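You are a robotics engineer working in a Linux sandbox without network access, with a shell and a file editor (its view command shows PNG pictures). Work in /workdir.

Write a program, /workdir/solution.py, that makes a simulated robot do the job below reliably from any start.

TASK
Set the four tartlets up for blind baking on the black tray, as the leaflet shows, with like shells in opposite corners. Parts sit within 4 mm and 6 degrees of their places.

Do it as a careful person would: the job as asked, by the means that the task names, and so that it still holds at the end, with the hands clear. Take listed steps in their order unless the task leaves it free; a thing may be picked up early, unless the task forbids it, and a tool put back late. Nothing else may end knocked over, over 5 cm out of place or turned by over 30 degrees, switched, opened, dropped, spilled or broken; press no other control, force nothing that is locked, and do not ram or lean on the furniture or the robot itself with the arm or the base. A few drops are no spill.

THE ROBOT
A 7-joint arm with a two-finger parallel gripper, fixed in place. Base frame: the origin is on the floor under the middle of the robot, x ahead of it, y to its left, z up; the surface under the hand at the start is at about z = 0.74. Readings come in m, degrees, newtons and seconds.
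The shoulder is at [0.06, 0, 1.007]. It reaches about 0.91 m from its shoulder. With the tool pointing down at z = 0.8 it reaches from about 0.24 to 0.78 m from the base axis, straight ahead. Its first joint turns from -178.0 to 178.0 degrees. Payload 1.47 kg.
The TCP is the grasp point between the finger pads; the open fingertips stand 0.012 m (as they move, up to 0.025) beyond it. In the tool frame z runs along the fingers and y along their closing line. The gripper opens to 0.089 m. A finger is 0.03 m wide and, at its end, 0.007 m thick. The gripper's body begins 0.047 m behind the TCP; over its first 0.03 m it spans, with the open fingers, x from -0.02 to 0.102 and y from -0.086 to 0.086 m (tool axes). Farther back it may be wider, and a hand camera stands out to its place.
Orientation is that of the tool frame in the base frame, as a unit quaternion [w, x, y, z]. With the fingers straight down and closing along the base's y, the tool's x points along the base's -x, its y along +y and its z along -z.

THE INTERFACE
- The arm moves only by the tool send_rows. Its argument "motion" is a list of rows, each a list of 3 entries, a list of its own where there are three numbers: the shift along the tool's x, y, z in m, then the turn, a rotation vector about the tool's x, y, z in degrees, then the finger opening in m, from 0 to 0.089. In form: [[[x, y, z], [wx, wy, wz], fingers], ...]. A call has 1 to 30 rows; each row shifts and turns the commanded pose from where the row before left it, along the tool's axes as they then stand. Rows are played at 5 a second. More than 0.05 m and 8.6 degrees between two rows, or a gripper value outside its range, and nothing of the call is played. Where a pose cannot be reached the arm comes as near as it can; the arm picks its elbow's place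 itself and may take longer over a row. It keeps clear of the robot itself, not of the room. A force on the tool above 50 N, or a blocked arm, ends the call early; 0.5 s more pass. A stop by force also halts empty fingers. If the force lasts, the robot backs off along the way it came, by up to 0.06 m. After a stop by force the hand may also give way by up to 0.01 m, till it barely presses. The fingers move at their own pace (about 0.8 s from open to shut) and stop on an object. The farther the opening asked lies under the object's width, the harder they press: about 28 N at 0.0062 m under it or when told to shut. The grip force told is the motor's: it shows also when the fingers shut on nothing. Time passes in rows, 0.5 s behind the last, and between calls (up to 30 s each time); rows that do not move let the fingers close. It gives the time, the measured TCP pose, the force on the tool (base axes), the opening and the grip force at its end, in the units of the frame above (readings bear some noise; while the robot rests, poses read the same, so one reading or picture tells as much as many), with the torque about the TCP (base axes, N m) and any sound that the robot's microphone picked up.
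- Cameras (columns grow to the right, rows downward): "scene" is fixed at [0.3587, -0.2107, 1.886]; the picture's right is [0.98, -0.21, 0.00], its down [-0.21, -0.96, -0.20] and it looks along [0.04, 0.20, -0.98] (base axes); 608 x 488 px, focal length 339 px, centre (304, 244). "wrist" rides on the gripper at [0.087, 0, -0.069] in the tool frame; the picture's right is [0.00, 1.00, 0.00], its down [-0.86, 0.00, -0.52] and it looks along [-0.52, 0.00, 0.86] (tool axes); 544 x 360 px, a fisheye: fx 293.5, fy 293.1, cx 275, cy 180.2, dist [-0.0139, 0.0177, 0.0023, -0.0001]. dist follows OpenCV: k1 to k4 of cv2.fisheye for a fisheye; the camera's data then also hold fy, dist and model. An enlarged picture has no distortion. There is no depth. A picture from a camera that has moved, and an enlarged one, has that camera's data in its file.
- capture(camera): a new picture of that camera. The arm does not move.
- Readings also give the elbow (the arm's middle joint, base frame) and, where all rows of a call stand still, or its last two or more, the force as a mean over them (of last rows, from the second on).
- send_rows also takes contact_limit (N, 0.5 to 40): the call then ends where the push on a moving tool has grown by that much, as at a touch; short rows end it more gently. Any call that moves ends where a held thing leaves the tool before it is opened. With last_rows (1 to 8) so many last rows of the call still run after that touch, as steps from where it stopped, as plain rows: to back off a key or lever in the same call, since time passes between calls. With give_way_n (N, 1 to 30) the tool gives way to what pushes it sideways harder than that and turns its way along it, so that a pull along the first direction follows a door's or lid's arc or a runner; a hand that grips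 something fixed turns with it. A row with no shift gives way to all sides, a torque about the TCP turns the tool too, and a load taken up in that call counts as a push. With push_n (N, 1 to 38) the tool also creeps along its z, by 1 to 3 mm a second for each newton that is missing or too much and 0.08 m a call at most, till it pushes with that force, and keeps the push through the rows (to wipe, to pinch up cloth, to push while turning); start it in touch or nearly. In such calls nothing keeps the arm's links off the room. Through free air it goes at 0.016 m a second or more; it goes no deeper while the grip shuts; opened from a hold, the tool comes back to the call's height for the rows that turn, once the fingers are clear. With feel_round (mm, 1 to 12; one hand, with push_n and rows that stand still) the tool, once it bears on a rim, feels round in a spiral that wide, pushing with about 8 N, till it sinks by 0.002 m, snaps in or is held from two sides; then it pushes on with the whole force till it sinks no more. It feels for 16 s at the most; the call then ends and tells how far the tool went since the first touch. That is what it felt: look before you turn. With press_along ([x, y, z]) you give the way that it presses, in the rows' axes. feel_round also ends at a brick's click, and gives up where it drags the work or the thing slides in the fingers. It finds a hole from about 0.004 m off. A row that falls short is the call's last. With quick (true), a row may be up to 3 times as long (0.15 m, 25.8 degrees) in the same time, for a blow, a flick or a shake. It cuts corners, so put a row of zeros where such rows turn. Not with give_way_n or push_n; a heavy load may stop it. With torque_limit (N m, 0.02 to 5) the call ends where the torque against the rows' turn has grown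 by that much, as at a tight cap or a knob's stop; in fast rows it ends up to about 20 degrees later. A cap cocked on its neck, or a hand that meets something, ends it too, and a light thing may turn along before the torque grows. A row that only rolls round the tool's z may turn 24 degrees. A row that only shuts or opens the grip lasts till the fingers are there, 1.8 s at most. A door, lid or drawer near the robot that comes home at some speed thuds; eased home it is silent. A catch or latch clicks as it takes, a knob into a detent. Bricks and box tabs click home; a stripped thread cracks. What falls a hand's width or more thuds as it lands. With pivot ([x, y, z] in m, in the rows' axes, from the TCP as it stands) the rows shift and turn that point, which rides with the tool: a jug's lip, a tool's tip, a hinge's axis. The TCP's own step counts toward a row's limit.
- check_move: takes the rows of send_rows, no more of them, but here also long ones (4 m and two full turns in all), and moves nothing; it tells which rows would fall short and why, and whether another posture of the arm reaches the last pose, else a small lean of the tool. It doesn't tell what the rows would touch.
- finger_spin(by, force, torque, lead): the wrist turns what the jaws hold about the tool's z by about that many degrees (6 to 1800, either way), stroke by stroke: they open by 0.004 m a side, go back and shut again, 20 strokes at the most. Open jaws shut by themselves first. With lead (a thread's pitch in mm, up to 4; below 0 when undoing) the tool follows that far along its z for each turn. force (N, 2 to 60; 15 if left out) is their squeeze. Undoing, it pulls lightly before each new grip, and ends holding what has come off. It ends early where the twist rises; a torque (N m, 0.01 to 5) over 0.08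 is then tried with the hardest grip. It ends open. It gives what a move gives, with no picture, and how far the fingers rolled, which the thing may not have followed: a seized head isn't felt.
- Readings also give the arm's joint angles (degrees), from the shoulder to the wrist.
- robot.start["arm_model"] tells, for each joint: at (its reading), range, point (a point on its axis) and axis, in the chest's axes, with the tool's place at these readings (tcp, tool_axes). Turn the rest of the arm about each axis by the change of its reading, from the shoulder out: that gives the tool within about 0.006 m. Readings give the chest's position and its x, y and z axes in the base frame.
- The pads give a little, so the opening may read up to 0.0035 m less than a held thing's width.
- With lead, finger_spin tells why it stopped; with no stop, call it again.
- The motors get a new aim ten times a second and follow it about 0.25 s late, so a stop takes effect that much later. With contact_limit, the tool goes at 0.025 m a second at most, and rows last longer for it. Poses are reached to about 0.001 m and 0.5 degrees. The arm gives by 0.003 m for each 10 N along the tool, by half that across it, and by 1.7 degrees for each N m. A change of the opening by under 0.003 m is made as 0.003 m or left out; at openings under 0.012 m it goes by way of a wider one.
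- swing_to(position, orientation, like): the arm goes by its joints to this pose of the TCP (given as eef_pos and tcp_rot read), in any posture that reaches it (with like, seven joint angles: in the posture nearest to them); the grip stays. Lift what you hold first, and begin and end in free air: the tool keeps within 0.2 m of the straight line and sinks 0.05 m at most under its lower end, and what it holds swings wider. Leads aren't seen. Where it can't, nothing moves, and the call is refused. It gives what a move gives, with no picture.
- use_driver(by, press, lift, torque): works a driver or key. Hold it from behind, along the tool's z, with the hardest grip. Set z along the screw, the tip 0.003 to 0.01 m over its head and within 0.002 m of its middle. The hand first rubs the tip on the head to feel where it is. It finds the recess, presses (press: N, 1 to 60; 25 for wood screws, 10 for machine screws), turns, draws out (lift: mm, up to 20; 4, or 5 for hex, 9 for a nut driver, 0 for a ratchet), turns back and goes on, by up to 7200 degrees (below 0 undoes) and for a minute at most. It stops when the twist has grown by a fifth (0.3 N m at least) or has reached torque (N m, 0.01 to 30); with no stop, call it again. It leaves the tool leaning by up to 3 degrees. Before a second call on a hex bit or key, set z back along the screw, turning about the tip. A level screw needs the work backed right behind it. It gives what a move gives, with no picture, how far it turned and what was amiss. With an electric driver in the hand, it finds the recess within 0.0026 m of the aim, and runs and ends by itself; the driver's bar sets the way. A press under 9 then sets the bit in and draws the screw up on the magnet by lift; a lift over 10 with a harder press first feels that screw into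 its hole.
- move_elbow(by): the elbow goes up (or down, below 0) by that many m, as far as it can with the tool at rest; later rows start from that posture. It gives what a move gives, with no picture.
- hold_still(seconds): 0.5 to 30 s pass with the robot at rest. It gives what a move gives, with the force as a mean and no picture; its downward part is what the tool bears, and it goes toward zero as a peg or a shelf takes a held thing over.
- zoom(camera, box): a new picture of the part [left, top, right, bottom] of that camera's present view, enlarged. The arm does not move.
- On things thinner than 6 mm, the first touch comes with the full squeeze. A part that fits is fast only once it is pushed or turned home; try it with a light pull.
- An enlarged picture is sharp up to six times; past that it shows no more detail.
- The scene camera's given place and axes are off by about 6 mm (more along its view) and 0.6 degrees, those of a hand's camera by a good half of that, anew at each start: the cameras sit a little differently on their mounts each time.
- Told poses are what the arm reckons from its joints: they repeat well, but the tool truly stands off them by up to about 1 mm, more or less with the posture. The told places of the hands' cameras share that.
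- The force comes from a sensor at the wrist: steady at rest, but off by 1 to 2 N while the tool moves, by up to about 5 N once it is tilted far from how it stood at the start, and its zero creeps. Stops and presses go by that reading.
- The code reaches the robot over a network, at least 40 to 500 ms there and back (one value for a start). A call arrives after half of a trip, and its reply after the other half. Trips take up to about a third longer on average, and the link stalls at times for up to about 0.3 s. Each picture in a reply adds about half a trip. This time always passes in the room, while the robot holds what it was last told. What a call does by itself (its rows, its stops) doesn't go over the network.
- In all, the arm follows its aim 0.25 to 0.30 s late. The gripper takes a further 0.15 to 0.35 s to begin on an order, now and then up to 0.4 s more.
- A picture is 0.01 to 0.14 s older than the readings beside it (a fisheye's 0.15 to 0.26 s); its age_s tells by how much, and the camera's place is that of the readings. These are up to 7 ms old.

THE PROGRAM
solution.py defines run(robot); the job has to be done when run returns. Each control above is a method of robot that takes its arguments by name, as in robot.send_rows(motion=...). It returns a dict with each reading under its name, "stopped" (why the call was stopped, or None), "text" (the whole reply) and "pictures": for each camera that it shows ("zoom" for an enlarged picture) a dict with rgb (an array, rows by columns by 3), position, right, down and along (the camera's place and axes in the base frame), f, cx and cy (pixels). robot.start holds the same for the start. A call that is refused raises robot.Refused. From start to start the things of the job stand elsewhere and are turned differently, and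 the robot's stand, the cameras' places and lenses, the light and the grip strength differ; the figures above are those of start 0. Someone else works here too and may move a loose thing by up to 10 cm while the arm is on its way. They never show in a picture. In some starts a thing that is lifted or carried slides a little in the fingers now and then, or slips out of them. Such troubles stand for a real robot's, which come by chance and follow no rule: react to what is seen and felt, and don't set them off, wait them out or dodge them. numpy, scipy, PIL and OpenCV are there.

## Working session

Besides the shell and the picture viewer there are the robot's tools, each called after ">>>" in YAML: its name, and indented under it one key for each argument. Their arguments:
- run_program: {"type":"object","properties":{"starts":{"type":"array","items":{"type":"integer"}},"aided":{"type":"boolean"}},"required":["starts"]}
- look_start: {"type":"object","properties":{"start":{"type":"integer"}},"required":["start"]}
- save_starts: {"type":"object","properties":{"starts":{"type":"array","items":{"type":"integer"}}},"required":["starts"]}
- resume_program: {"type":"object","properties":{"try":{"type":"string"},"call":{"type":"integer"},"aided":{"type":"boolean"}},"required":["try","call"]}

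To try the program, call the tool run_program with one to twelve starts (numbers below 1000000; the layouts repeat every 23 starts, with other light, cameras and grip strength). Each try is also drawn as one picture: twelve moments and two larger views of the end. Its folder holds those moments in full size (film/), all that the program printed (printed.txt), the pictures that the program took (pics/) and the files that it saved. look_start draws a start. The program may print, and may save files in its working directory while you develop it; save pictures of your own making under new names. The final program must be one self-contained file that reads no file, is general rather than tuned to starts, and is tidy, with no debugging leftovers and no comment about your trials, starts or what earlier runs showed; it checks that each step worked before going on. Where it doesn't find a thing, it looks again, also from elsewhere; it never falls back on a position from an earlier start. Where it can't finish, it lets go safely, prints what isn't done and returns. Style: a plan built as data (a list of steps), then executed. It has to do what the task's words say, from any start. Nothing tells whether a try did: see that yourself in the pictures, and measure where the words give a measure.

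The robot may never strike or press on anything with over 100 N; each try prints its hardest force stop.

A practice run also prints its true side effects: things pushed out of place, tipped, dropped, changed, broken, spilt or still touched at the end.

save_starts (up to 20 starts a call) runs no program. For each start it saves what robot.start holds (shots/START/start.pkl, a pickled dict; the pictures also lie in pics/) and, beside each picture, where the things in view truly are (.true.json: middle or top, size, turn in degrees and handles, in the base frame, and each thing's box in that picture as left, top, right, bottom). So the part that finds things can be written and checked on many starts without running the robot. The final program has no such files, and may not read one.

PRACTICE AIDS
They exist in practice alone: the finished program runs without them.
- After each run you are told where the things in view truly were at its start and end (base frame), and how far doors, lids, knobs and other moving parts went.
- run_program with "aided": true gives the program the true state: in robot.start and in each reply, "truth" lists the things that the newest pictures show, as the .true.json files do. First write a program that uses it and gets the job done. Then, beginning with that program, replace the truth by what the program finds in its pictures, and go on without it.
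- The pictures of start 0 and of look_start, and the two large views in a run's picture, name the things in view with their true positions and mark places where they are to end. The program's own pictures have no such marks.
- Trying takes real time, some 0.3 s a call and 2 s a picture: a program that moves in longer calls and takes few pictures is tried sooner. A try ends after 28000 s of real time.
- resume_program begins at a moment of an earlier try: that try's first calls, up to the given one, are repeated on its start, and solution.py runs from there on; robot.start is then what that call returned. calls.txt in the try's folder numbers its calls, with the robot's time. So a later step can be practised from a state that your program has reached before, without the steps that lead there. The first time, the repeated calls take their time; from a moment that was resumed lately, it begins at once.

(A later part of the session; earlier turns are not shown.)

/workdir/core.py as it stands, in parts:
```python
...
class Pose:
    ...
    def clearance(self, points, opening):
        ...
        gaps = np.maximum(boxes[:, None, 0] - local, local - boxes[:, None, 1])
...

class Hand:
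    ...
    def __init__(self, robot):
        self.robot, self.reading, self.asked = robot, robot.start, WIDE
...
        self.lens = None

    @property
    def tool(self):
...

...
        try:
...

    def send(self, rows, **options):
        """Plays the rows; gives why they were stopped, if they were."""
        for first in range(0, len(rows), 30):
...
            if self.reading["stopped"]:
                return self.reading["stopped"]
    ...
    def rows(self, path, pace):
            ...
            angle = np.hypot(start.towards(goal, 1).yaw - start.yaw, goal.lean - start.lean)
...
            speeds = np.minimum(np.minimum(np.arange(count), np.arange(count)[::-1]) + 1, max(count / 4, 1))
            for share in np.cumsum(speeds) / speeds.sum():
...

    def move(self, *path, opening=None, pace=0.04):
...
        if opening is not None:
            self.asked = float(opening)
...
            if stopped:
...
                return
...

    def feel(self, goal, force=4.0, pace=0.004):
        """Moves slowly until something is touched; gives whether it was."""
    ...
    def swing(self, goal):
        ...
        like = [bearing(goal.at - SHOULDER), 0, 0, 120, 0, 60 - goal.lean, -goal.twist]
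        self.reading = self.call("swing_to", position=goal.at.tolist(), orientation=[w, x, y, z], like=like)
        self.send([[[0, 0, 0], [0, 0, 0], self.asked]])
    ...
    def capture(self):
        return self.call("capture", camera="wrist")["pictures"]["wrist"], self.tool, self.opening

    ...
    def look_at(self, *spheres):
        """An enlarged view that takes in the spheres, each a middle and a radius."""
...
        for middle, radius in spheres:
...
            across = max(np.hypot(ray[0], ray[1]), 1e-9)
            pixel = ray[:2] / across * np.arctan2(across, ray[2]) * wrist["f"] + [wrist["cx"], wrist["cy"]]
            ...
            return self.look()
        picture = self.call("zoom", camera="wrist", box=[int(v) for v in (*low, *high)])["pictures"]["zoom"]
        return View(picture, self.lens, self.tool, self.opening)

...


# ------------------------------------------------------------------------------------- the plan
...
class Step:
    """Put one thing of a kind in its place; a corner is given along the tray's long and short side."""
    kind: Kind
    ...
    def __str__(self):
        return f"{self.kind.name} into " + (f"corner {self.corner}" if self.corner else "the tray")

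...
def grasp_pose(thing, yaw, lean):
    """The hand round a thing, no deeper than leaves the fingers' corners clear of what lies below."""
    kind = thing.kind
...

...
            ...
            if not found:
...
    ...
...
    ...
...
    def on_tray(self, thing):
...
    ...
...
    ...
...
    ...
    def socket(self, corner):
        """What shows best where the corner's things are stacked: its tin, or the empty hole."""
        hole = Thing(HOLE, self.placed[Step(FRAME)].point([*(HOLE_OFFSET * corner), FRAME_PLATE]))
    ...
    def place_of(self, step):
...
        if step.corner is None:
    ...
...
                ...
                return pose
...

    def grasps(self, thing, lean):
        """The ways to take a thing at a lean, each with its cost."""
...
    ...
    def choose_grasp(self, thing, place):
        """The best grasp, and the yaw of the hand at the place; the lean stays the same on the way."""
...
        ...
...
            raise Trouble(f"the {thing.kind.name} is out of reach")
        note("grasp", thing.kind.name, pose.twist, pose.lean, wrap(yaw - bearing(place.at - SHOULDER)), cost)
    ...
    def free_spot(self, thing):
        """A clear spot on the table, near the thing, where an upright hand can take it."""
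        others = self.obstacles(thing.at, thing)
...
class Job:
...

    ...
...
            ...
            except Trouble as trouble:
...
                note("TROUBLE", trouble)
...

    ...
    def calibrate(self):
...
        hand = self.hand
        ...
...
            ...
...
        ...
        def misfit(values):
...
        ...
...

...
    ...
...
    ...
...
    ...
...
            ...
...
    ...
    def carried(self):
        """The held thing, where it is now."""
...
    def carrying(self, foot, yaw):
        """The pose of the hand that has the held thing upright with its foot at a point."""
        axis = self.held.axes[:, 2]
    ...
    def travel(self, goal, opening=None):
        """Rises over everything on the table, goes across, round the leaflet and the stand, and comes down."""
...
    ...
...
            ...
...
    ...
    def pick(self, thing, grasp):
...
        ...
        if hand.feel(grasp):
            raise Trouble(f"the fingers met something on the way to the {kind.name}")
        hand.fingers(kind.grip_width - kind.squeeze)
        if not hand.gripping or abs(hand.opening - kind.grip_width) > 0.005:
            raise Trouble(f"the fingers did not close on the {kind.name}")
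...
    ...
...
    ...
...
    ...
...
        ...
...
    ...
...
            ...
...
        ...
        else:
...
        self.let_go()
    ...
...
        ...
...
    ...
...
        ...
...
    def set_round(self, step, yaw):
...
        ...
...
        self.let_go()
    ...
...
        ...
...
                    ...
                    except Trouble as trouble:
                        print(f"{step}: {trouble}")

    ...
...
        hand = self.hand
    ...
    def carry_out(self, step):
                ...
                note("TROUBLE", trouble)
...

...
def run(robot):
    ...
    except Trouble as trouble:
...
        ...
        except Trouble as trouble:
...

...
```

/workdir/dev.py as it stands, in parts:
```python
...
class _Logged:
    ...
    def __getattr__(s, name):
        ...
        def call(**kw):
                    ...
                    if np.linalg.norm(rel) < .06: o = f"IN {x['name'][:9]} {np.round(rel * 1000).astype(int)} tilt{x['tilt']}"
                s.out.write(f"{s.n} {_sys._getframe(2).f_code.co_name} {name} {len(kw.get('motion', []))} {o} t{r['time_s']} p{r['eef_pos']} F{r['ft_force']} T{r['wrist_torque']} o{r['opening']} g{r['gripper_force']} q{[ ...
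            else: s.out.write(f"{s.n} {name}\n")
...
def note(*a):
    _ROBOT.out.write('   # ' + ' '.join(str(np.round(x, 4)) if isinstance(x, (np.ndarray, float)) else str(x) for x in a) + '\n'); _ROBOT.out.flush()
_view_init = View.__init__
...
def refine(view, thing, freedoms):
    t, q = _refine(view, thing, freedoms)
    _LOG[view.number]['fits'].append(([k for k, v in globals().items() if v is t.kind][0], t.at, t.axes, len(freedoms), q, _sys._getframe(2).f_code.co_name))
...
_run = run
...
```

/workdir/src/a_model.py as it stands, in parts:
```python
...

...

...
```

View /tmp/m.png

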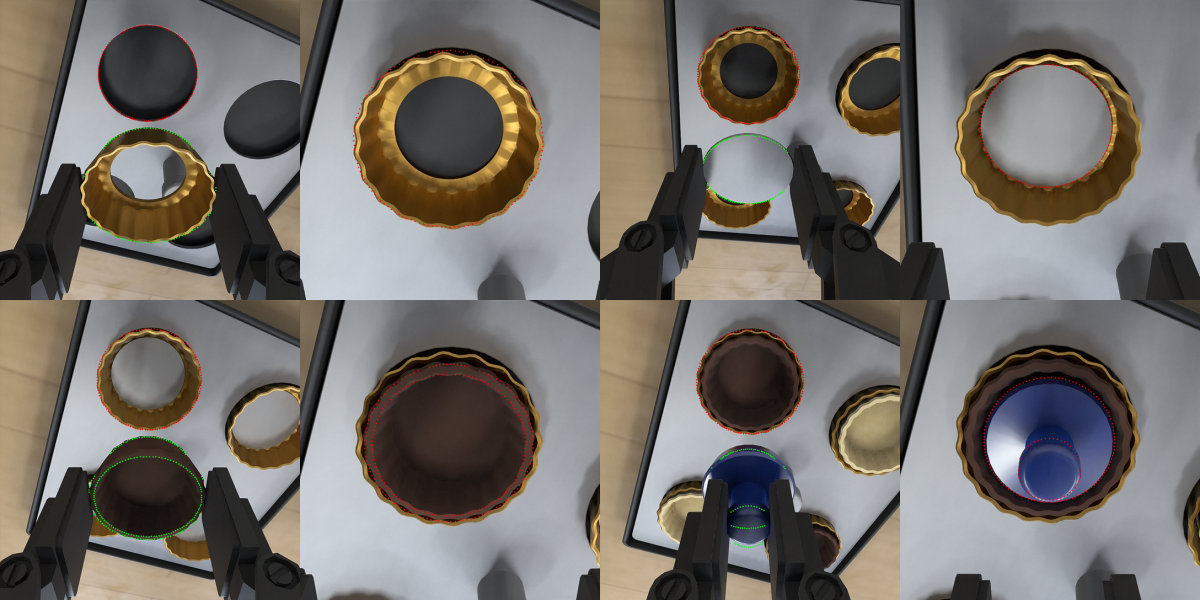

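```bash
cd /workdir && cp -r src tmp/src_v2 && grep -h calibrated runs/009*/trace.txt runs/010*/trace.txt | awk '{print $NF}' | tr '\n' ' ' && python - <<'EOF'
import re
p='src/a_model.py'; s=open(p).read()
s=s.replace("inward(ring(0.0229, 0.018))","inward(ring(0.0227, 0.018))")
s=s.replace('''    brim: float = 0.0           # height over the table of what the fingers would land on there
''','''    brim: float = 0.0           # height over the table of what the fingers would land on there
    fluted: bool = False
''')
s=s.replace("squeeze=0.0038, seat=TRAY_FLOOR + 0.0036, brim=TRAY_FLOOR + 0.018)","squeeze=0.0038, seat=TRAY_FLOOR + 0.0036, brim=TRAY_FLOOR + 0.018, fluted=True)")
s=s.replace("           brim=TRAY_FLOOR + FRAME_PLATE)","           brim=TRAY_FLOOR + FRAME_PLATE, fluted=True)")
s=s.replace('''    def moved(self, change):''','''    def lifted_to(self, height):
        """The thing with its foot at a height over the table."""
        return replace(self, at=np.array([*self.at[:2], TABLE + height]))

    def moved(self, change):''')
s=s.replace("from scipy.optimize import least_squares","from scipy.ndimage import uniform_filter1d\nfrom scipy.optimize import least_squares")
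open(p,'w').write(s)

p='src/b_sight.py'; s=open(p).read()
s=s.replace('''    "black": lambda''','''    "not grey": lambda w, r, b: 1 - COLOURS["grey"](w, r, b),
    "black": lambda''')
a=s.index("    def rounds(self, kind"); b=s.index("def box(size")
s=s[:a]+'''    def find(self, kind, least=0.5):
        """The things of a kind that the map shows, the likeliest first."""
        return self.find_large(kind, least) if kind in PATTERNS else self.find_round(kind, least)

    def find_round(self, kind, least):
        radius = kind.radius
        score = (self.share(kind.colour, band(0.6 * radius if kind is TIN else 0.0, 0.95 * radius), radius)
                 - 1.5 * self.share(kind.colour, band(radius + 0.005, radius + 0.011), radius + 0.011))
        found = []
        while score.max() > least and len(found) < 12:
            point = self.points[np.unravel_index(score.argmax(), score.shape)]
            found.append(Thing(kind, point).lifted_to(0.0))
            score[np.linalg.norm(self.points - point, axis=2) < 1.8 * radius] = 0
        return found

    def find_large(self, kind, least):
        reach, period, regions = PATTERNS[kind]

        def at_yaw(yaw):
            score = np.prod([self.share(colour, region, reach, yaw) for colour, region in regions], axis=0)
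            cell = np.unravel_index(score.argmax(), score.shape)
            return score[cell], yaw, self.points[cell]
        yaw = max(map(at_yaw, np.arange(0, period, 6.0)), key=lambda hit: hit[0])[1]
        score, yaw, point = max(map(at_yaw, yaw + np.arange(-4, 5.0)), key=lambda hit: hit[0])
        note("pattern", kind.name, point, yaw, float(score))
        return [Thing(kind, point, turn(yaw)).lifted_to(0.0)] if score > least else []


def band(inner, outer):
    return lambda x, y: (np.hypot(x, y) >= inner) & (np.hypot(x, y) <= outer)


'''+s[b:]
s=s.replace('''("wood", lambda x, y: in_holes(x, y) | border''','''("not grey", lambda x, y: in_holes(x, y) | border''')
s=s.replace('''LEVEL_SHIFTS = np.eye(6)[:2]
LEVEL_MOVES = np.eye(6)[[0, 1, 5]]
''','''LEVEL_SHIFTS = np.eye(6)[:2]
LEVEL_MOVES = np.eye(6)[[0, 1, 5]]
ROUND_MOVES = np.eye(6)[:5]
ALL_MOVES = np.eye(6)
''')
s+='''

def fit_level(view, thing, span):
    """The pose of a thing that lies within a span of where it is thought to be, at the same height and tilt."""
    if thing.kind in PATTERNS:
        freedoms, spans = LEVEL_MOVES, (span, span, 0.05)
    else:
        freedoms, spans = LEVEL_SHIFTS, (span, span)
    return refine(view, align(view, thing, freedoms, spans), freedoms)


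def best_fit(fits):
    return max(fits, key=lambda fit: fit[1])


def fit_free(view, thing, span, heights):
    """The pose of a thing that may lie at any of the heights, level or propped up on one side."""
    level = replace(thing, axes=turn(thing.yaw))
    slopes = [np.zeros(3)] + [turn(thing.yaw + angle)[:, 0] * 0.005 / thing.kind.radius for angle in range(0, 360, 45)]
    starts = [level.lifted_to(height).moved(np.r_[0, 0, 0, slope]) for height in heights for slope in slopes]
    fits = sorted((fit_level(view, start, span) for start in starts), key=lambda fit: -fit[1])
    return best_fit(refine(view, near, ALL_MOVES if thing.kind in PATTERNS else ROUND_MOVES) for near, _ in fits[:4])


def flute_yaw(view, thing):
    """The bearing of a trough between the flutes, from how the bright rim waves in and out."""
    kind, per_flute = thing.kind, 12
    points = thing.at + np.array([ring(kind.radius + step, kind.height, count=per_flute * FLUTES)[0]
                                  for step in np.arange(-0.003, 0.001, 0.0002)])
    light = sample(view.tones, view.pixels(points))[..., 2]
    even = uniform_filter1d(light, per_flute, axis=1, mode="wrap")
    dent = np.sum((light - even) * np.gradient(even, axis=0), axis=0) * view.shows(points).all(axis=0)
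    return float(np.degrees(np.angle(dent @ np.exp(2j * np.pi * np.arange(len(dent)) / per_flute)))) / FLUTES
'''
open(p,'w').write(s)

p='src/c_hand.py'; s=open(p).read()
s=s.replace('''        self.lens = None

''','''        wrist, tool = robot.start["pictures"]["wrist"], self.tool
        self.camera = tool.relative(Thing(None, np.array(wrist["position"]), camera_axes(wrist)))
        self.lens = None

''')
s=s.replace('''    def send(self, rows, **options):
        """Plays the rows; gives why they were stopped, if they were."""
        for first in range(0, len(rows), 30):
            self.reading = self.robot.send_rows(motion=rows[first:first + 30], **options)
''','''    def call(self, control, **arguments):
        try:
            return getattr(self.robot, control)(**arguments)
        except self.robot.Refused as refusal:
            raise Trouble(f"{control} was refused: {refusal}") from refusal

    def send(self, rows, **options):
        """Plays the rows; gives why they were stopped, if they were."""
        for first in range(0, len(rows), 30):
            self.reading = self.call("send_rows", motion=rows[first:first + 30], **options)
''')
s=s.replace('''            length = 2 * np.linalg.norm(start.towards(goal, 0.5).at - start.at) + 2 * np.linalg.norm(start.towards(goal, 0.5).at - goal.at)
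            count = int(np.ceil(1.3 * max(length / 2 / pace, angle / 7.5, 0.1)))
''','''            middle = start.towards(goal, 0.5).at
            length = np.linalg.norm(middle - start.at) + np.linalg.norm(middle - goal.at)
            count = int(np.ceil(1.3 * max(length / pace, angle / 7.5, 0.1)))
''')
a=s.index("    def move(self, *path"); b=s.index("    def feel(")
s=s[:a]+'''    def move(self, *path, opening=None, pace=0.04):
        """Goes through the poses, and makes up for a small miss at the last."""
        if opening is not None:
            self.asked = float(opening)
        for legs, tolerance in ((path, 0.0015), (path[-1:], 0.004)):
            stopped = self.send(self.rows(legs, pace))
            if stopped:
                raise Trouble(f"the hand was {stopped}")
            if np.linalg.norm(self.tool.at - path[-1].at) < tolerance:
                return
        raise Trouble("the hand cannot reach its pose")

'''+s[b:]
s=s.replace("self.robot.swing_to(position=","self.call(\"swing_to\", position=")
s=s.replace('self.robot.capture(camera="wrist")','self.call("capture", camera="wrist")')
a=s.index("        start = self.robot.start\n"); b=s.index("            across = max(np.hypot(ray[0]")
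s=s[:a]+'''        wrist, camera, corners = self.robot.start["pictures"]["wrist"], self.tool.absolute(self.camera), []
        for middle, radius in spheres:
            ray = camera.local(middle)
'''+s[b:]
s=s.replace('self.robot.zoom(camera="wrist", box=','self.call("zoom", camera="wrist", box=')
s+='''
    def looking_down(self, eye, yaw):
        """The pose that has the camera at a point, looking straight down."""
        along = self.camera.axes[:, 2]
        pose = Pose(eye, yaw, float(np.degrees(np.arctan2(-along[0], along[2]))))
        return pose.shifted(-pose.axes @ self.camera.at)
'''
open(p,'w').write(s)

p='src/a_model.py'; s=open(p).read()
s=s.replace('''    @property
    def grip(self):''','''    def relative(self, other):
        """The other thing's pose in this one's axes."""
        return Thing(other.kind, self.local(other.at), self.axes.T @ other.axes)

    def absolute(self, other):
        """The pose of a thing that is given in this one's axes."""
        return Thing(other.kind, self.point(other.at), self.axes @ other.axes)

    @property
    def grip(self):''')
open(p,'w').write(s)
p='src/b_sight.py'; s=open(p).read()
s=s.replace('''class Lens:''','''def camera_axes(picture):
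    return np.array([picture["right"], picture["down"], picture["along"]], float).T


class Lens:''')
s=s.replace('''np.array([picture["right"], picture["down"], picture["along"]], float).T
        self.height''','''camera_axes(picture)
        self.height''')
open(p,'w').write(s)
EOF
cat > src/d_scene.py <<'EOF'


# ------------------------------------------------------------------------------------- the plan

@dataclass(frozen=True)
class Step:
    """Put one thing of a kind in its place; a corner is given along the tray's long and short side."""
    kind: Kind
    corner: tuple = None

    def __str__(self):
        return f"{self.kind.name} into " + (f"corner {self.corner}" if self.corner else "the tray")


PLAN = [Step(FRAME),
        *(Step(TIN, corner) for corner in CORNERS),
        *(Step(BOTTOM, corner) for corner in CORNERS),
        *(Step(COCOA if corner[0] == corner[1] else PLAIN, corner) for corner in CORNERS),
        *(Step(WEIGHT, corner) for corner in CORNERS)]


# ---------------------------------------------------------------------------- what lies where

def obstacle_points(thing):
    kind = thing.kind
    if kind is LEAFLET:
        rise, across = np.meshgrid(np.linspace(0, 1, 20), np.linspace(-0.5, 0.5, 28) * LEAFLET_WIDTH)
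        return thing.point(np.dstack([rise * LEAFLET_DEPTH, across, rise * LEAFLET_HEIGHT]).reshape(-1, 3))
    if kind is RAIL:
        loops = [rectangle(RAIL_SIZE, RAIL_HEIGHT, 40, 0)]
    elif kind is TRAY:
        loops = [rectangle(TRAY_SIZE, TRAY_HEIGHT, 24, 0)]
    elif kind is FRAME:
        loops = [rectangle(FRAME_SIZE, FRAME_PLATE, 24, 0), ring(0.011, kind.height, count=8)]
    elif kind is WEIGHT:
        loops = [ring(kind.radius, 0.012, count=16), ring(0.009, kind.height, count=8)]
    else:
        loops = [ring(kind.radius, kind.height, count=20)]
    return thing.point(joined(loops)[0])


def grasp_pose(thing, yaw, lean):
    """The hand round a thing, no deeper than leaves the fingers' corners clear of what lies below."""
    kind = thing.kind
    room = {WEIGHT: 0.015, FRAME: 0.022, BOTTOM: 0.012}.get(kind, 0.0155)
    bite = min(kind.bite, (room - 0.015 * abs(np.sin(np.radians(lean)))) / np.cos(np.radians(lean)))
    return Pose(thing.grip, yaw, lean).backed(fingertip(kind.grip_width) - bite)


def approach_opening(kind):
    return kind.grip_width + (0.02 if kind in (FRAME, WEIGHT) else 0.012)


def awkwardness(poses, points, opening):
    """A cost for the hand taking these poses among the points; infinite if it cannot."""
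    if abs(poses[0].twist) > 135 or min(pose.spare_reach() for pose in poses) < 0.006:
        return np.inf
    gap = min(pose.clearance(points, opening) for pose in poses)
    return abs(poses[0].twist) / 30 + 1500 * max(0.009 - gap, 0)


class Scene:
    """What is known to lie where, and what that leaves open to the hand."""

    def __init__(self, views):
        fine, coarse = (Chart(views, (0.35, 0.15), 0.78, cell) for cell in (0.0025, 0.005))
        large = {kind: coarse.find(kind, 0.35) for kind in (TRAY, RAIL, LEAFLET)}
        for kind, found in large.items():
            if not found:
                raise Trouble(f"the {kind.name} is not to be seen")
        self.tray, self.rail, self.leaflet = (found[0] for found in large.values())
        self.loose, self.placed = [], {}
        self.failed_grasps = []
        self.adopt(coarse.find(FRAME))
        for kind in ROUND_KINDS:
            self.adopt(fine.find(kind, 0.6))

    @property
    def parts(self):
        return self.loose + list(self.placed.values())

    def missing(self, kind):
        return sum(step.kind is kind for step in PLAN) - sum(thing.kind is kind for thing in self.parts)

    def adopt(self, sightings):
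        """Takes sightings for missing parts, but not those of known parts or of the leaflet's pictures."""
        for thing in sightings:
            behind, aside, _ = self.leaflet.local(thing.at)
            pictured = behind > 0 and abs(aside) < (LEAFLET_WIDTH + behind) / 2
            known = any(other.kind is thing.kind and apart(other.at, thing.at) < 0.022 for other in self.parts)
            if self.missing(thing.kind) and not pictured and not known:
                self.loose.append(thing.lifted_to(self.supports(thing)[0]))

    def failures_at(self, thing):
        """The yaws of the hand with which taking a thing here has failed."""
        return [pose.yaw for pose in self.failed_grasps if apart(pose.at, thing.at) < 0.025]

    def on_tray(self, thing):
        """Whether the thing lies on the tray, or partly so."""
        reach = np.array(TRAY_SIZE) / 2 + 0.6 * thing.kind.radius
        return bool(np.all(abs(self.tray.local(thing.at)[:2]) < reach))

    def supports(self, thing):
        """The heights over the table at which the foot of a thing may lie, the highest first."""
        if self.on_tray(thing):
            return np.linspace(0.018 if thing.kind is FRAME else 0.024, TRAY_FLOOR, 5)
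        on_rail = np.all(abs(self.rail.local(thing.at)[:2]) < np.array(RAIL_SIZE) / 2 + 0.01)
        return (RAIL_HEIGHT, 0.0) if on_rail else (0.0,)

    def move_tray(self, tray):
        """The tray is now there, and what is on it has gone along."""
        self.placed = {step: tray.absolute(self.tray.relative(thing)) for step, thing in self.placed.items()}
        self.tray = tray

    def socket(self, corner):
        """What shows best where the corner's things are stacked: its tin, or the empty hole."""
        hole = Thing(HOLE, self.placed[Step(FRAME)].point([*(HOLE_OFFSET * corner), FRAME_PLATE]))
        return self.placed.get(Step(TIN, corner), hole)

    def place_of(self, step):
        """Where a step's thing belongs: in the middle of the vessel that takes it."""
        if step.corner is None:
            vessel = self.tray
        else:
            stack = [thing for done, thing in self.placed.items()
                     if done.corner == step.corner and thing.kind is not BOTTOM]
            vessel = stack[-1] if stack else self.socket(step.corner)
        return Thing(step.kind, vessel.at, self.tray.axes).lifted_to(step.kind.seat)

    def obstacles(self, near, but=None):
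        things = self.parts + [self.tray, self.rail, self.leaflet]
        points = np.vstack([obstacle_points(thing) for thing in things if thing is not but])
        return points[np.linalg.norm(points - near, axis=1) < 0.4]

    def best_view(self, poses):
        """The first of the poses that the hand can take well clear of things."""
        for pose in poses:
            if pose.spare_reach() > 0.006 and pose.clearance(self.obstacles(pose.at), WIDE) > 0.015:
                return pose
        raise Trouble("the hand has no room to look")

    def grasps(self, thing, lean):
        """The ways to take a thing at a lean, each with its cost."""
        points, failures, options = self.obstacles(thing.at, thing), self.failures_at(thing), []
        for yaw in bearing(thing.at - SHOULDER) + np.arange(-130, 131, 10):
            pose = grasp_pose(thing, yaw, lean)
            cost = awkwardness([pose, pose.backed(0.03), pose.shifted(UP * 0.06)], points, approach_opening(thing.kind))
            options.append((cost + 3 * sum(abs(wrap(yaw - failed)) < 45 for failed in failures), pose))
        return options

    def placing_costs(self, place, yaws, lean):
        points = self.obstacles(place.at)
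        if self.on_tray(place):
            points = points[points[:, 2] > TABLE + 0.03]
        poses = [grasp_pose(place, yaw, lean) for yaw in yaws]
        return [awkwardness([pose, pose.shifted(UP * 0.03), pose.shifted(UP * 0.07)], points,
                            place.kind.grip_width + 0.008) for pose in poses]

    def choose_grasp(self, thing, place):
        """The best grasp, and the yaw of the hand at the place; the lean stays the same on the way."""
        options = [(np.inf, None, None)]
        for lean in range(0, 54, 3):
            grasps = self.grasps(thing, lean)
            if thing.kind is FRAME:
                pairs = [(cost, pose, pose.yaw + place.yaw - thing.yaw + flip)
                         for cost, pose in grasps for flip in (0, 180)]
            else:
                pairs = [(*min(grasps, key=lambda grasp: grasp[0]), bearing(place.at - SHOULDER) + twist)
                         for twist in range(-120, 121, 15)]
            costs = self.placing_costs(place, [yaw for _, _, yaw in pairs], lean)
            options += [(cost + more + lean / 2, pose, yaw) for (cost, pose, yaw), more in zip(pairs, costs)]
            cost, pose, yaw = min(options, key=lambda option: option[0])
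            if cost < (lean + 3) / 2:
                break
        if pose is None:
            raise Trouble(f"the {thing.kind.name} is out of reach")
        note("grasp", thing.kind.name, pose.twist, pose.lean, wrap(yaw - bearing(place.at - SHOULDER)), cost)
        return pose, yaw

    def free_spot(self, thing):
        """A clear spot on the table, near the thing, where an upright hand can take it."""
        others = self.obstacles(thing.at, thing)
        headings = bearing(thing.at - SHOULDER) + np.arange(-24, 25, 1.5)
        spots = [Thing(thing.kind, SHOULDER + turn(heading) @ [reach, 0, 0]).lifted_to(0.0)
                 for heading in headings for reach in np.arange(0.54, 0.70, 0.015)]

        def merit(spot):
            room = np.hypot(*(others - spot.at)[:, :2].T).min(initial=0.07)
            return room - 0.04 * apart(spot.at, thing.at) - self.on_tray(spot)
        return max(spots, key=merit)
EOF
git -C /workdir status >/dev/null 2>&1; rm src/d_job.py; cat > src/e_job.py <<'EOF'


# -------------------------------------------------------------------------------------- the job

TRAVEL_HEIGHT = 0.06        # of the fingertips, or of what they hold, over the table
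STANDOFF = 0.014            # of the fingertips over a thing while it is looked at
UPRIGHT_REACH, MOST_LEAN_TO_PLACE = 0.71, 10
GOOD_FIT = 0.55
ATTEMPTS = 8
SURVEYS = (     # headings, reach, height over the shoulder and lean of the hand
    ((-45, -10, 25, 60, 95), 0.5, 0.113, 35),
    ((110, 76, 42, 8, -26, -60), 0.44, 0.15, 40),
    ((-52, -17, 18, 53, 88, 120), 0.54, 0.14, 28))
CALIBRATION_VIEWS = (   # twist, height and side step of the hand over a loose bottom
    (0, 0.15, 0.08), (-85, 0.15, 0), (-85, 0.05, 0), (0, 0.05, 0), (85, 0.05, 0), (85, 0.15, 0))


class Job:
    """Carries the plan out, step by step, and mends what goes wrong."""

    def __init__(self, robot):
        self.hand, self.scene = Hand(robot), None
        self.held = None        # the thing in the fingers, in the tool's axes
        self.refuge = None      # a free spot for the held thing, and the hand's yaw there

    # -- getting to know the table

    def prepare(self):
        for survey in SURVEYS:
            try:
                views = self.survey(*survey)
                self.scene = Scene(views)
                self.calibrate()
                self.scene = Scene(views)
                return
            except Trouble as trouble:
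                print(f"looking again: {trouble}")
                note("TROUBLE", trouble)
        raise Trouble("the table could not be made out")

    def survey(self, headings, reach, height, lean):
        hand, shots = self.hand, []
        if hand.tool.at[2] < TABLE + 0.15:
            hand.move(hand.pose.shifted(UP * 0.12))
        for heading in headings:
            hand.swing(Pose(SHOULDER + turn(heading) @ [reach, 0, height], heading, lean))
            shots.append(hand.capture())
        hand.lens = Lens([picture for picture, _, _ in shots])
        return [View(picture, hand.lens, tool, opening) for picture, tool, opening in shots]

    def calibrate(self):
        """Finds how the camera sits on its mount, from a loose bottom seen from several sides."""
        hand = self.hand
        discs = [thing for thing in self.scene.loose if thing.kind is BOTTOM and thing.at[2] > TABLE]
        if not discs:
            raise Trouble("no loose bottom is to be seen on the rail")
        disc = min(discs, key=lambda thing: abs(apart(thing.at, SHOULDER) - 0.45))
        heading, marks, sightings = bearing(disc.at - SHOULDER), ring(BOTTOM.radius, BOTTOM.height, count=12)[0], []
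        hand.swing(Pose(SHOULDER + turn(heading) @ [0.45, 0, -0.05], heading))
        for twist, height, aside in CALIBRATION_VIEWS:
            pose = Pose(disc.at + UP * height, heading + twist)
            hand.move(pose.shifted(aside * pose.axes[:, 1]), opening=WIDE)
            view = hand.look_at((disc.at, 0.045))
            rough = Chart([view], disc.at, 0.05, 0.001, RAIL_HEIGHT).find(BOTTOM, 0.4)
            if not rough:
                raise Trouble("the loose bottom is not where it was seen")
            found, _ = refine(view, fit_level(view, rough[0].lifted_to(RAIL_HEIGHT), 0.006)[0], ROUND_MOVES)
            sightings.append((view, view.pixels(found.point(marks))))

        def misfit(values):
            """In mm at the disc; a mount far off its told place counts against it."""
            hand.lens.mount, foot = values[:6], np.array([*values[6:], disc.at[2]])
            errors = [(view.pixels(foot + marks) - pixels).ravel() * np.linalg.norm(foot - view.eye) / view.picture["f"]
                      for view, pixels in sightings]
            return np.r_[np.concatenate(errors) / 0.001, values[:3] / 0.004, values[3:6] / 0.007]
        errors = misfit(least_squares(misfit, np.r_[np.zeros(6), disc.at[:2]], x_scale=1e-3).x)
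        note("calibrated", hand.lens.mount * 1000, np.sqrt(np.mean(errors[:-6] ** 2)))
        if np.sqrt(np.mean(errors[:-6] ** 2)) > 0.8:
            raise Trouble("the views of the loose bottom do not agree")

    def look_from_above(self, point, height, yaw=None):
        """A wide view straight down on a point, or as nearly so as the hand has room for."""
        heading, reach = bearing(point - SHOULDER), max(apart(point, SHOULDER), 0.38)
        eyes = [SHOULDER + turn(heading) @ [reach - less, 0, TABLE + height - SHOULDER[2]]
                for less in np.arange(0, 0.4, 0.04)]
        yaws = [heading] if yaw is None else [yaw, heading + wrap(yaw - heading) / 2, heading]
        self.travel(self.scene.best_view(self.hand.looking_down(eye, yaw) for eye in eyes for yaw in yaws), WIDE)
        return self.hand.look()

    def charts(self, near):
        """Maps of the table: first round a point, then part by part, the nearest part first."""
        points = [SHOULDER + turn(heading) @ [reach, 0, 0] for heading in range(-50, 111, 32) for reach in (0.45, 0.68)]
        for point in [near] + sorted(points, key=lambda point: apart(point, near)):
            view = self.look_from_above(point, 0.3)
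            yield Chart([view], view.eye, 0.36, 0.0025)

    def search(self, kind):
        """Looks for the missing things of a kind. Spots where a grasp has failed are believed last."""
        scene, doubtful = self.scene, []
        for chart in self.charts(self.hand.tool.at):
            sightings = chart.find(kind, 0.45)
            note("sighted", kind.name, *[thing.at[:2] for thing in sightings])
            doubtful += [thing for thing in sightings if scene.failures_at(thing)]
            scene.adopt(thing for thing in sightings if thing not in doubtful)
            if not scene.missing(kind):
                return
        scene.adopt(doubtful)

    def measure_tray(self, yaw=None):
        """Measures the tray from above, and looks for it if it has been moved."""
        scene = self.scene
        tray, quality = fit_level(self.look_from_above(scene.tray.at, 0.19, yaw), scene.tray, 0.008)
        charts = self.charts(scene.tray.at)
        while quality < GOOD_FIT:
            chart = next(charts, None)
            if chart is None:
                raise Trouble("the tray is not to be found")
            for rough in chart.find(FRAME if scene.placed else TRAY, 0.4):
                rough = Thing(TRAY, rough.at, turn(scene.tray.yaw + wrap(rough.yaw - scene.tray.yaw, 180)))
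                tray, quality = fit_level(self.look_from_above(rough.at, 0.19, yaw), rough, 0.008)
        scene.move_tray(tray)

    # -- moving about

    @property
    def carried(self):
        """The held thing, where it is now."""
        return self.hand.tool.absolute(self.held)

    def carrying(self, foot, yaw):
        """The pose of the hand that has the held thing upright with its foot at a point."""
        axis = self.held.axes[:, 2]
        pose = Pose(foot, yaw, float(np.degrees(np.arctan2(axis[0], -axis[2]))))
        return pose.shifted(-pose.axes @ self.held.at)

    def travel(self, goal, opening=None):
        """Rises over everything on the table, goes across, round the leaflet and the stand, and comes down."""
        start, leaflet = self.hand.pose, obstacle_points(self.scene.leaflet)
        height = TABLE + TRAVEL_HEIGHT + (start.at[2] - self.carried.at[2] if self.held else 0.025)
        first, last = (pose.shifted(UP * max(height - pose.at[2], 0)) for pose in (start, goal))

        def drawn_in(pose, reach):
            way = (pose.at - SHOULDER) * [1, 1, 0]
            return pose.shifted(way * min(reach / np.linalg.norm(way) - 1, 0))

        def gap(route):
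            poses = [a.towards(b, share) for a, b in zip(route, route[1:]) for share in np.linspace(0, 1, 12)]
            return min(min(pose.clearance(leaflet, WIDE) for pose in poses), 0.035)
        detours = [[first, drawn_in(first, reach), drawn_in(last, reach), last] for reach in (0.62, 0.54, 0.46)]
        path = [start, *max([[first, last]] + detours, key=gap), goal]
        path = [b for a, b in zip(path, path[1:]) if np.linalg.norm(a.at - b.at) > 0.001 or b is goal]
        self.hand.move(*path, opening=opening, pace=0.03 if self.held else 0.04)

    # -- picking up and putting down

    def examine(self, thing):
        """The exact pose of a thing that the hand stands over."""
        view = self.hand.look() if thing.kind is FRAME else self.hand.look_at((thing.at + UP * 0.01, 0.05))
        heights = self.scene.supports(thing)
        found, quality = best_fit(fit_level(view, thing.lifted_to(height), 0.008) for height in heights)
        if quality < GOOD_FIT or self.scene.on_tray(thing):
            found, quality = fit_free(view, thing, 0.008, {*heights, 0.005})
        note("examined", found.at, found.tilt, quality)
        if quality < GOOD_FIT:
            raise Trouble(f"the {thing.kind.name} is not where it was seen")
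        if thing.kind.fluted:
            found.axes = found.axes @ turn(flute_yaw(view, found) - found.yaw)
        return found

    def pick(self, thing, grasp):
        """Takes a loose thing, and gives where it lay."""
        hand, scene, kind = self.hand, self.scene, thing.kind
        over = kind.height - kind.grip_height + kind.bite
        scene.loose.remove(thing)
        scene.failed_grasps.append(grasp)
        self.travel(grasp.backed(over + STANDOFF + (0.03 if kind is FRAME else 0)),
                    WIDE if kind in (FRAME, WEIGHT) else approach_opening(kind) + 0.006)
        found = self.examine(thing)
        grasp = grasp_pose(found, grasp.yaw + (found.yaw - thing.yaw if kind is FRAME else 0), grasp.lean)
        hand.move(grasp.backed(over + 0.005), opening=approach_opening(kind), pace=0.02)
        if hand.feel(grasp):
            raise Trouble(f"the fingers met something on the way to the {kind.name}")
        hand.fingers(kind.grip_width - kind.squeeze)
        if not hand.gripping or abs(hand.opening - kind.grip_width) > 0.005:
            raise Trouble(f"the fingers did not close on the {kind.name}")
        scene.failed_grasps.pop()
        self.held = hand.tool.relative(found)
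        return found

    def let_go(self):
        kind, self.held = self.held.kind, None
        self.hand.fingers(kind.grip_width + 0.007)

    def put_aside(self):
        """Puts the held thing down at its refuge."""
        hand, (spot, yaw) = self.hand, self.refuge
        self.travel(self.carrying(spot.at + UP * 0.02, yaw))
        hand.feel(self.carrying(spot.at + UP * 0.0015, yaw), 3, 0.002)
        self.scene.loose.append(replace(spot, axes=turn(self.carried.yaw)))
        self.let_go()
        hand.move(hand.pose.backed(0.04))

    def restage(self, thing, spot):
        """Moves a thing to a spot on the table from where it can be taken well."""
        grasp, yaw = self.scene.choose_grasp(thing, spot)
        self.refuge = spot, yaw
        self.pick(thing, grasp)
        self.put_aside()
        return self.scene.loose[-1]

    def fetch(self, step):
        """Picks up a thing for a step, and gives the yaw of the hand to set it down with."""
        scene, kind = self.scene, step.kind
        things = [thing for thing in scene.loose if thing.kind is kind]
        if not things:
            raise Trouble(f"no {kind.name} is to be found")
        thing = min(things, key=lambda thing: (not scene.on_tray(thing), apart(thing.at, SHOULDER)))
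        if scene.on_tray(thing):
            came_from = self.refuge and self.refuge[0].kind is kind
            thing = self.restage(thing, self.refuge[0] if came_from else scene.free_spot(thing))
        grasp, yaw = scene.choose_grasp(thing, scene.place_of(step))
        if kind is FRAME:
            self.measure_tray(yaw)
            grasp, yaw = scene.choose_grasp(thing, scene.place_of(step))
        elif grasp.lean > MOST_LEAN_TO_PLACE and apart(thing.at, SHOULDER) > UPRIGHT_REACH:
            thing = self.restage(thing, scene.free_spot(thing))
            grasp, yaw = scene.choose_grasp(thing, scene.place_of(step))
        self.refuge = self.pick(thing, grasp), self.hand.pose.yaw
        return yaw

    # -- setting things in their places

    def set_frame(self, step, yaw):
        """Lowers the frame into the tray. Caught on the rim, it slopes down to the side where there is room."""
        hand, place = self.hand, self.scene.place_of(step)
        self.travel(self.carrying(place.at + UP * 0.036, yaw))
        aside, guesses = np.zeros(3), [place.axes @ [*corner, 0] for corner in CORNERS]
        for _ in range(7):
            view = hand.look()
            frame, quality = fit_free(view, self.carried, 0.004, self.carried.at[2] - TABLE - np.array([0, 0.005]))
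            if quality < 0.4:
                raise Trouble("the frame cannot be made out in the fingers")
            self.held = hand.tool.relative(frame)
            goal = self.carrying(place.at + aside, hand.pose.yaw + wrap(place.yaw - frame.yaw, 180))
            hand.move(goal.shifted(UP * 0.02), pace=0.02)
            hand.feel(goal.shifted(UP * -0.001), 4, 0.002)
            note("touch", aside * 1000, (hand.tool.at - goal.at) * 1000)
            if hand.tool.at[2] < goal.at[2] + 0.0015:
                break
            frame, _ = fit_free(hand.look(), self.carried, 0.004, PERCHES)
            note("perch", frame.at, frame.tilt, frame.axes[:2, 2])
            if is_seated(frame):
                break
            if frame.tilt > 1.2:
                aside = aside + 0.002 * frame.axes[:, 2] * [1, 1, 0] / np.hypot(*frame.axes[:2, 2])
            else:
                guesses.append(guesses.pop(0))
                aside = 0.002 * guesses[0]
            hand.move(hand.pose.shifted(UP * 0.025), pace=0.02)
        else:
            raise Trouble("the frame does not go into the tray")
        self.let_go()
        hand.move(hand.pose.shifted(UP * 0.04))
        self.check_frame(step, yaw)

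    def check_frame(self, step, yaw=None):
        scene, place = self.scene, self.scene.place_of(step)
        view = self.look_from_above(place.at, 0.19, yaw)
        frame, quality = fit_free(view, place, 0.006, PERCHES)
        note("check", step, frame.at - place.at, frame.tilt, quality)
        if quality < GOOD_FIT or not is_seated(frame):
            raise Trouble("the frame does not lie flat in the tray")
        frame, _ = fit_level(view, replace(frame, axes=turn(frame.yaw)).lifted_to(FRAME.seat), 0.002)
        scene.tray = Thing(TRAY, frame.at, frame.axes).lifted_to(0.0)
        scene.placed[step] = frame

    def sight_socket(self, view, step):
        """The step's place as a view shows it."""
        place, socket = self.scene.place_of(step), self.scene.socket(step.corner)
        seen, quality = fit_level(view, socket, 0.005)
        if quality < 0.45:
            raise Trouble(f"the {socket.kind.name} is not where it was seen")
        return replace(place, at=place.at + seen.at - socket.at)

    def set_round(self, step, yaw):
        """Lowers a round thing into its socket, and lets go before the fingers land on anything."""
        hand, kind, place = self.hand, step.kind, self.scene.place_of(step)
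        if kind.fluted:
            yaw += wrap(place.yaw - self.carried.yaw - yaw + hand.pose.yaw, 360 / FLUTES)
        viewing = self.carrying(place.lifted_to(TRAVEL_HEIGHT).at - 0.03 * turn(yaw)[:, 0], yaw)
        self.travel(viewing)
        place = self.sight_socket(hand.look_at((self.carried.grip, 0.04), (place.at + UP * 0.01, 0.045)), step)
        goal, above = self.carrying(place.at, yaw), self.carrying(place.lifted_to(0.036).at, yaw)
        lean = np.radians(goal.lean)
        lowest = goal.at[2] - fingertip(kind.grip_width) * np.cos(lean) - 0.015 * abs(np.sin(lean))
        goal = goal.shifted(UP * max(0.001, TABLE + kind.brim + 0.002 - lowest))
        hand.move(above.shifted(UP * 0.01), above, pace=0.02)
        touched = hand.feel(goal, 3, 0.0017)
        note("touch", touched, (hand.tool.at - goal.at) * 1000)
        if hand.tool.at[2] > goal.at[2] + 0.008:
            raise Trouble(f"the {kind.name} met something above its place")
        self.let_go()
        hand.move(hand.pose.shifted(UP * 0.035), viewing.shifted(0.01 * turn(yaw)[:, 0]), pace=0.03)
        self.check_round(step, hand.look_at((place.at + UP * 0.01, 0.045)), place)

    def check_round(self, step, view, place):
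        thing, quality = fit_level(view, place, 0.004)
        note("check", step, (thing.at - place.at) * 1000, quality)
        if quality < 0.5 or apart(thing.at, place.at) > 0.003:
            raise Trouble(f"the {step.kind.name} does not sit in its place")
        self.scene.placed[step] = thing

    def recognise(self, kind):
        """Counts a loose thing as placed where a second look shows it sitting in a place that waits for it."""
        scene = self.scene
        for step, thing in product(PLAN, list(scene.loose)):
            if step.kind is thing.kind is kind and step not in scene.placed:
                place = scene.place_of(step)
                if apart(thing.at, place.at) < 0.012:
                    try:
                        if kind is FRAME:
                            self.check_frame(step)
                        else:
                            self.look_from_above(place.at, 0.19)
                            view = self.hand.look_at((place.at + UP * 0.01, 0.045))
                            self.check_round(step, view, place)
                        scene.loose.remove(thing)
                    except Trouble as trouble:
                        print(f"{step}: {trouble}")

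    # -- the steps

    def free_hand(self):
        """Leaves the hand empty and clear above the things."""
        hand = self.hand
        if self.held and hand.gripping:
            self.put_aside()
        self.held = None
        if hand.gripping:
            hand.fingers(min(hand.opening + 0.008, WIDE))
        hand.move(hand.pose.shifted(UP * max(TABLE + 0.09 - hand.tool.at[2], 0.01)))

    def carry_out(self, step):
        scene = self.scene
        for attempt in range(ATTEMPTS):
            try:
                if attempt:
                    self.free_hand()
                if scene.missing(step.kind):
                    self.search(step.kind)
                if attempt and scene.placed:
                    self.measure_tray()
                self.recognise(step.kind)
                if step not in scene.placed:
                    yaw = self.fetch(step)
                    (self.set_frame if step.kind is FRAME else self.set_round)(step, yaw)
                return
            except Trouble as trouble:
                print(f"{step}: {trouble}")
                note("TROUBLE", trouble)
        raise Trouble(f"{step} failed {ATTEMPTS} times")

    def withdraw(self):
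        self.free_hand()
        heading = bearing(self.hand.tool.at - SHOULDER)
        self.travel(Pose(SHOULDER + turn(heading) @ [0.42, 0, -0.03], heading), WIDE)


PERCHES = (TRAY_FLOOR, TRAY_FLOOR + 0.0035, TRAY_FLOOR + 0.007)


def is_seated(frame):
    return frame.tilt < 1.3 and frame.at[2] < TABLE + TRAY_FLOOR + 0.0022


def run(robot):
    job = Job(robot)
    try:
        job.prepare()
        for step in PLAN:
            note("STEP", step)
            job.carry_out(step)
    except Trouble as trouble:
        print(f"stopping: {trouble}")
    if job.scene:
        try:
            job.withdraw()
        except Trouble as trouble:
            print(f"the hand could not withdraw: {trouble}")
    undone = [str(step) for step in PLAN if not job.scene or step not in job.scene.placed]
    print("not done: " + "; ".join(undone) if undone else "the four tartlets are set up")
EOF
python - <<'EOF'
p='/workdir/src/c_hand.py'; s=open(p).read()
s=s.replace('''        return float(np.min(np.linalg.norm(np.maximum(gaps, 0), axis=2) + np.minimum(gaps.max(axis=2), 0)))''','''        distances = np.linalg.norm(np.maximum(gaps, 0), axis=2) + np.minimum(gaps.max(axis=2), 0)
        return float(distances.min(initial=1.0))''')
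open(p,'w').write(s)
EOF
cat > build.sh <<'EOF'
#!/bin/bash
# ./build.sh [wrapper ...] : with wrappers keeps the note() lines; without, the final program
cd /workdir; cat src/[a-e]_*.py > /tmp/full.py
(cat /tmp/full.py; echo; echo "def note(*a): pass") > core.py
if [ -n "$1" ]; then cat /tmp/full.py "$@" > solution.py; else grep -vE '^\s*note\(' /tmp/full.py > solution.py; fi
EOF
./build.sh && python -c "import solution" && python -m pyflakes solution.py
```

```text
456.6997 0.1467 2.644200e+00 7.150000e-02 0.1899 -1.160900e+00 442.5082 3.768200e+00 0.4076 -2.589800e+00 0.1887 -2.099200e+00 -2.215700e+00 
python3.13: No module named pyflakes
```

```bash
cd /workdir && grep -h -A1 calibrated runs/009*/trace.txt runs/01*/trace.txt | grep -oE '\] [0-9.]+$' | tr '\n' ' '; cat > t9.py <<'EOF'
import show, core as C, numpy as np, glob, time, json, ds
N=[]
C.note=lambda *a: N.append(a)
for d in sorted(glob.glob('runs/009*')+glob.glob('runs/01[01]*')):
    L=show.load(d[5:]); V=[show.view_of(e) for e in L[:5]]
    for v in V: v.lens=show.view_of(L[12]).lens
    N.clear(); t0=time.time(); S=C.Scene(V); dt=time.time()-t0
    print(d[-11:],[(n[1][:4],round(n[4],2)) for n in N],[S.missing(k) for k in (C.FRAME,)+C.ROUND_KINDS],'disc z',[round(t.at[2]-.74,3) for t in S.loose if t.kind is C.BOTTOM],'on tray',[t.kind.name for t in S.loose if S.on_tray(t)],'%.1fs'%dt)
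for d in sorted(glob.glob('runs/010*')):
    L=show.load(d[5:])
    for n,e in enumerate(L):
        F=[f for f in e['fits'] if f[0]=='FRAME']
        if not F or e['opening']<.05 or F[0][1][2]<.7405 or F[0][1][2]>.76: continue
        x=[x for x in e['truth'] if 'frame' in x['name']][0]; tr=[x for x in e['truth'] if 'tray' in x['name']]
        v=show.view_of(e); g=C.Thing(C.FRAME,np.array([*(tr[0] if tr else x)['centre'][:2],.744]),C.turn(x['yaw']))
        t0=time.time(); f,q=C.fit_free(v,g,.005,C.PERCHES)
        print(d[-11:],n,'true',x['centre'][2],x['tilt'],'fit',np.round((f.point(C.UP*.02)-x['centre'])*1000,1),'tilt %.1f q %.2f'%(f.tilt,q),C.is_seated(f),'%.1fs'%(time.time()-t0))
EOF
python t9.py
```

```text
] 0.1458 ] 0.1467 ] 0.1642 ] 0.1437 ] 0.1899 ] 0.1648 ] 0.1774 ] 0.1969 ] 0.4076 ] 0.2084 ] 0.1887 ] 0.1558 ] 0.1904 ] 0.1832 ] 0.181 ] 0.1659 ] 0.2204 /009_start0 [('tray', 0.94), ('rail', 0.89), ('leaf', 0.82), ('fram', 0.92)] [0, 0, 0, 0, 0, 0] disc z [np.float64(0.014), np.float64(0.014), np.float64(0.014), np.float64(0.014)] on tray [] 4.9s
009_start26 [('tray', 0.96), ('rail', 0.73), ('leaf', 0.84), ('fram', 0.9)] [0, 0, 0, 0, 0, 0] disc z [np.float64(0.014), np.float64(0.014), np.float64(0.014), np.float64(0.014)] on tray [] 5.0s
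009_start52 [('tray', 0.91), ('rail', 0.93), ('leaf', 0.81), ('fram', 0.95)] [0, 0, 0, 0, 0, 0] disc z [np.float64(0.014), np.float64(0.014), np.float64(0.014), np.float64(0.014)] on tray [] 4.9s
010_start47 [('tray', 0.9), ('rail', 0.94), ('leaf', 0.85), ('fram', 0.9)] [0, 0, 0, 0, 0, 0] disc z [np.float64(0.014), np.float64(0.014), np.float64(0.014), np.float64(0.014)] on tray [] 5.0s
010_start48 [('tray', 0.89), ('rail', 0.96), ('leaf', 0.84), ('fram', 0.93)] [0, 0, 0, 0, 0, 0] disc z [np.float64(0.014), np.float64(0.014), np.float64(0.014), np.float64(0.014)] on tray [] 5.0s
010_start50 [('tray', 0.9), ('rail', 0.98), ('leaf', 0.89), ('fram', 0.9)] [0, 0, 0, 0, 0, 0] disc z [np.float64(0.014), np.float64(0.014), np.float64(0.014), np.float64(0.014)] on tray [] 4.7s
010_start51 [('tray', 0.88), ('rail', 0.94), ('leaf', 0.8), ('fram', 0.93)] [0, 0, 0, 0, 0, 0] disc z [np.float64(0.014), np.float64(0.014), np.float64(0.014), np.float64(0.014)] on tray [] 4.7s
010_start52 [('tray', 0.91), ('rail', 0.93), ('leaf', 0.81), ('fram', 0.95)] [0, 0, 0, 0, 0, 0] disc z [np.float64(0.014), np.float64(0.014), np.float64(0.014), np.float64(0.014)] on tray [] 4.5s
010_start53 [('tray', 0.93), ('rail', 0.95), ('leaf', 0.83), ('fram', 0.94)] [0, 0, 0, 0, 0, 0] disc z [np.float64(0.014), np.float64(0.014), np.float64(0.014), np.float64(0.014)] on tray [] 4.4s
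010_start54 [('tray', 0.95), ('rail', 0.94), ('leaf', 0.83), ('fram', 0.91)] [0, 0, 0, 0, 0, 0] disc z [np.float64(0.014), np.float64(0.014), np.float64(0.014), np.float64(0.014)] on tray [] 4.4s
010_start55 [('tray', 0.91), ('rail', 0.94), ('leaf', 0.83), ('fram', 0.92)] [0, 0, 0, 0, 0, 0] disc z [np.float64(0.014), np.float64(0.014), np.float64(0.014), np.float64(0.014)] on tray [] 4.5s
010_start56 [('tray', 0.92), ('rail', 0.95), ('leaf', 0.85), ('fram', 0.91)] [0, 0, 0, 0, 0, 0] disc z [np.float64(0.014), np.float64(0.014), np.float64(0.014), np.float64(0.014)] on tray [] 4.9s
010_start57 [('tray', 0.89), ('rail', 0.96), ('leaf', 0.8), ('fram', 0.9)] [0, 0, 0, 0, 0, 0] disc z [np.float64(0.014), np.float64(0.014), np.float64(0.014), np.float64(0.014)] on tray [] 5.0s
011_start47 [('tray', 0.92), ('rail', 0.94), ('leaf', 0.86), ('fram', 0.92)] [0, 0, 0, 0, 0, 0] disc z [np.float64(0.014), np.float64(0.014), np.float64(0.014), np.float64(0.014)] on tray [] 5.1s
011_start51 [('tray', 0.87), ('rail', 0.93), ('leaf', 0.79), ('fram', 0.92)] [0, 0, 0, 0, 0, 0] disc z [np.float64(0.014), np.float64(0.014), np.float64(0.014), np.float64(0.014)] on tray [] 5.1s
011_start53 [('tray', 0.9), ('rail', 0.97), ('leaf', 0.84), ('fram', 0.95)] [0, 0, 0, 0, 0, 0] disc z [np.float64(0.014), np.float64(0.014), np.float64(0.014), np.float64(0.014)] on tray [] 5.2s
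011_start55 [('tray', 0.92), ('rail', 0.93), ('leaf', 0.82), ('fram', 0.94)] [0, 0, 0, 0, 0, 0] disc z [np.float64(0.014), np.float64(0.014), np.float64(0.014), np.float64(0.014)] on tray [] 5.2s
010_start47 14 true 0.764 0 fit [-0.4  0.8  0.4] tilt 0.2 q 0.71 True 0.6s
010_start48 14 true 0.764 0 fit [0.2 0.5 0.9] tilt 0.2 q 0.69 True 0.6s
010_start50 14 true 0.764 0 fit [0.8 0.6 0.2] tilt 0.3 q 0.73 True 0.6s
010_start51 14 true 0.764 0 fit [-0.9  1.2  0.5] tilt 0.3 q 0.64 True 0.6s
010_start52 14 true 0.764 0 fit [0.1 0.3 1.1] tilt 0.3 q 0.67 True 0.6s
010_start53 14 true 0.768 3 fit [ 1.1  1.2 -1.3] tilt 1.7 q 0.67 False 0.6s
010_start54 14 true 0.764 0 fit [ 0.3 -0.5  0.4] tilt 0.5 q 0.74 True 0.6s
010_start55 14 true 0.771 4 fit [ 0.6 -0.6  0.6] tilt 3.3 q 0.74 False 0.6s
010_start56 14 true 0.764 0 fit [ 0.5 -1.5  0.1] tilt 0.6 q 0.85 True 0.6s
010_start57 14 true 0.764 0 fit [-0.7  0.1  0.5] tilt 0.7 q 0.75 True 0.6s
```

```bash
cd /workdir && ls runs/010_start56 runs/010_start56/film | head -40; cat runs/010_start56/printed.txt | head; python - <<'EOF'
s=open('/workdir/dev.py').read()
s=s.replace('''    t, q = _refine(view, thing, freedoms)
''','''    t, q = _refine(view, thing, freedoms)
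    if _QUIET: return t, q
''')
s=s.replace('''_run = run
''','''_QUIET = []; _fit_free = fit_free
def fit_free(view, thing, span, heights):
    _QUIET.append(1)
    try: t, q = _fit_free(view, thing, span, heights)
    finally: _QUIET.pop()
    _LOG[view.number]['fits'].append(([k for k, v in globals().items() if v is t.kind][0], t.at, t.axes, 6, q, 'free'))
    note('free', view.number, t.kind.name, t.at, 'yaw %.1f tilt %.1f q %.2f' % (t.yaw, t.tilt, q))
    return t, q
_run = run
''')
s=s.replace("_sys._getframe(2).f_code.co_name} {name}","_sys._getframe(3).f_code.co_name} {name}")
s=s.replace("str(np.round(x, 4)) if","np.array2string(np.round(x, 4), suppress_small=True, max_line_width=300) if isinstance(x, np.ndarray) else str(np.round(x, 4)) if")
open('/workdir/dev.py','w').write(s)
EOF
./build.sh dev.py && python -c "import solution"
```

```text
runs/010_start56:
calls.txt
film
film.png
pics
printed.txt
solution.py
trace.txt
views.pkl

runs/010_start56/film:
00_0s.png
01_27s.png
02_47s.png
03_81s.png
04_99s.png
05_127s.png
06_153s.png
07_198s.png
08_235s.png
09_294s.png
10_355s.png
11_432s.png
```

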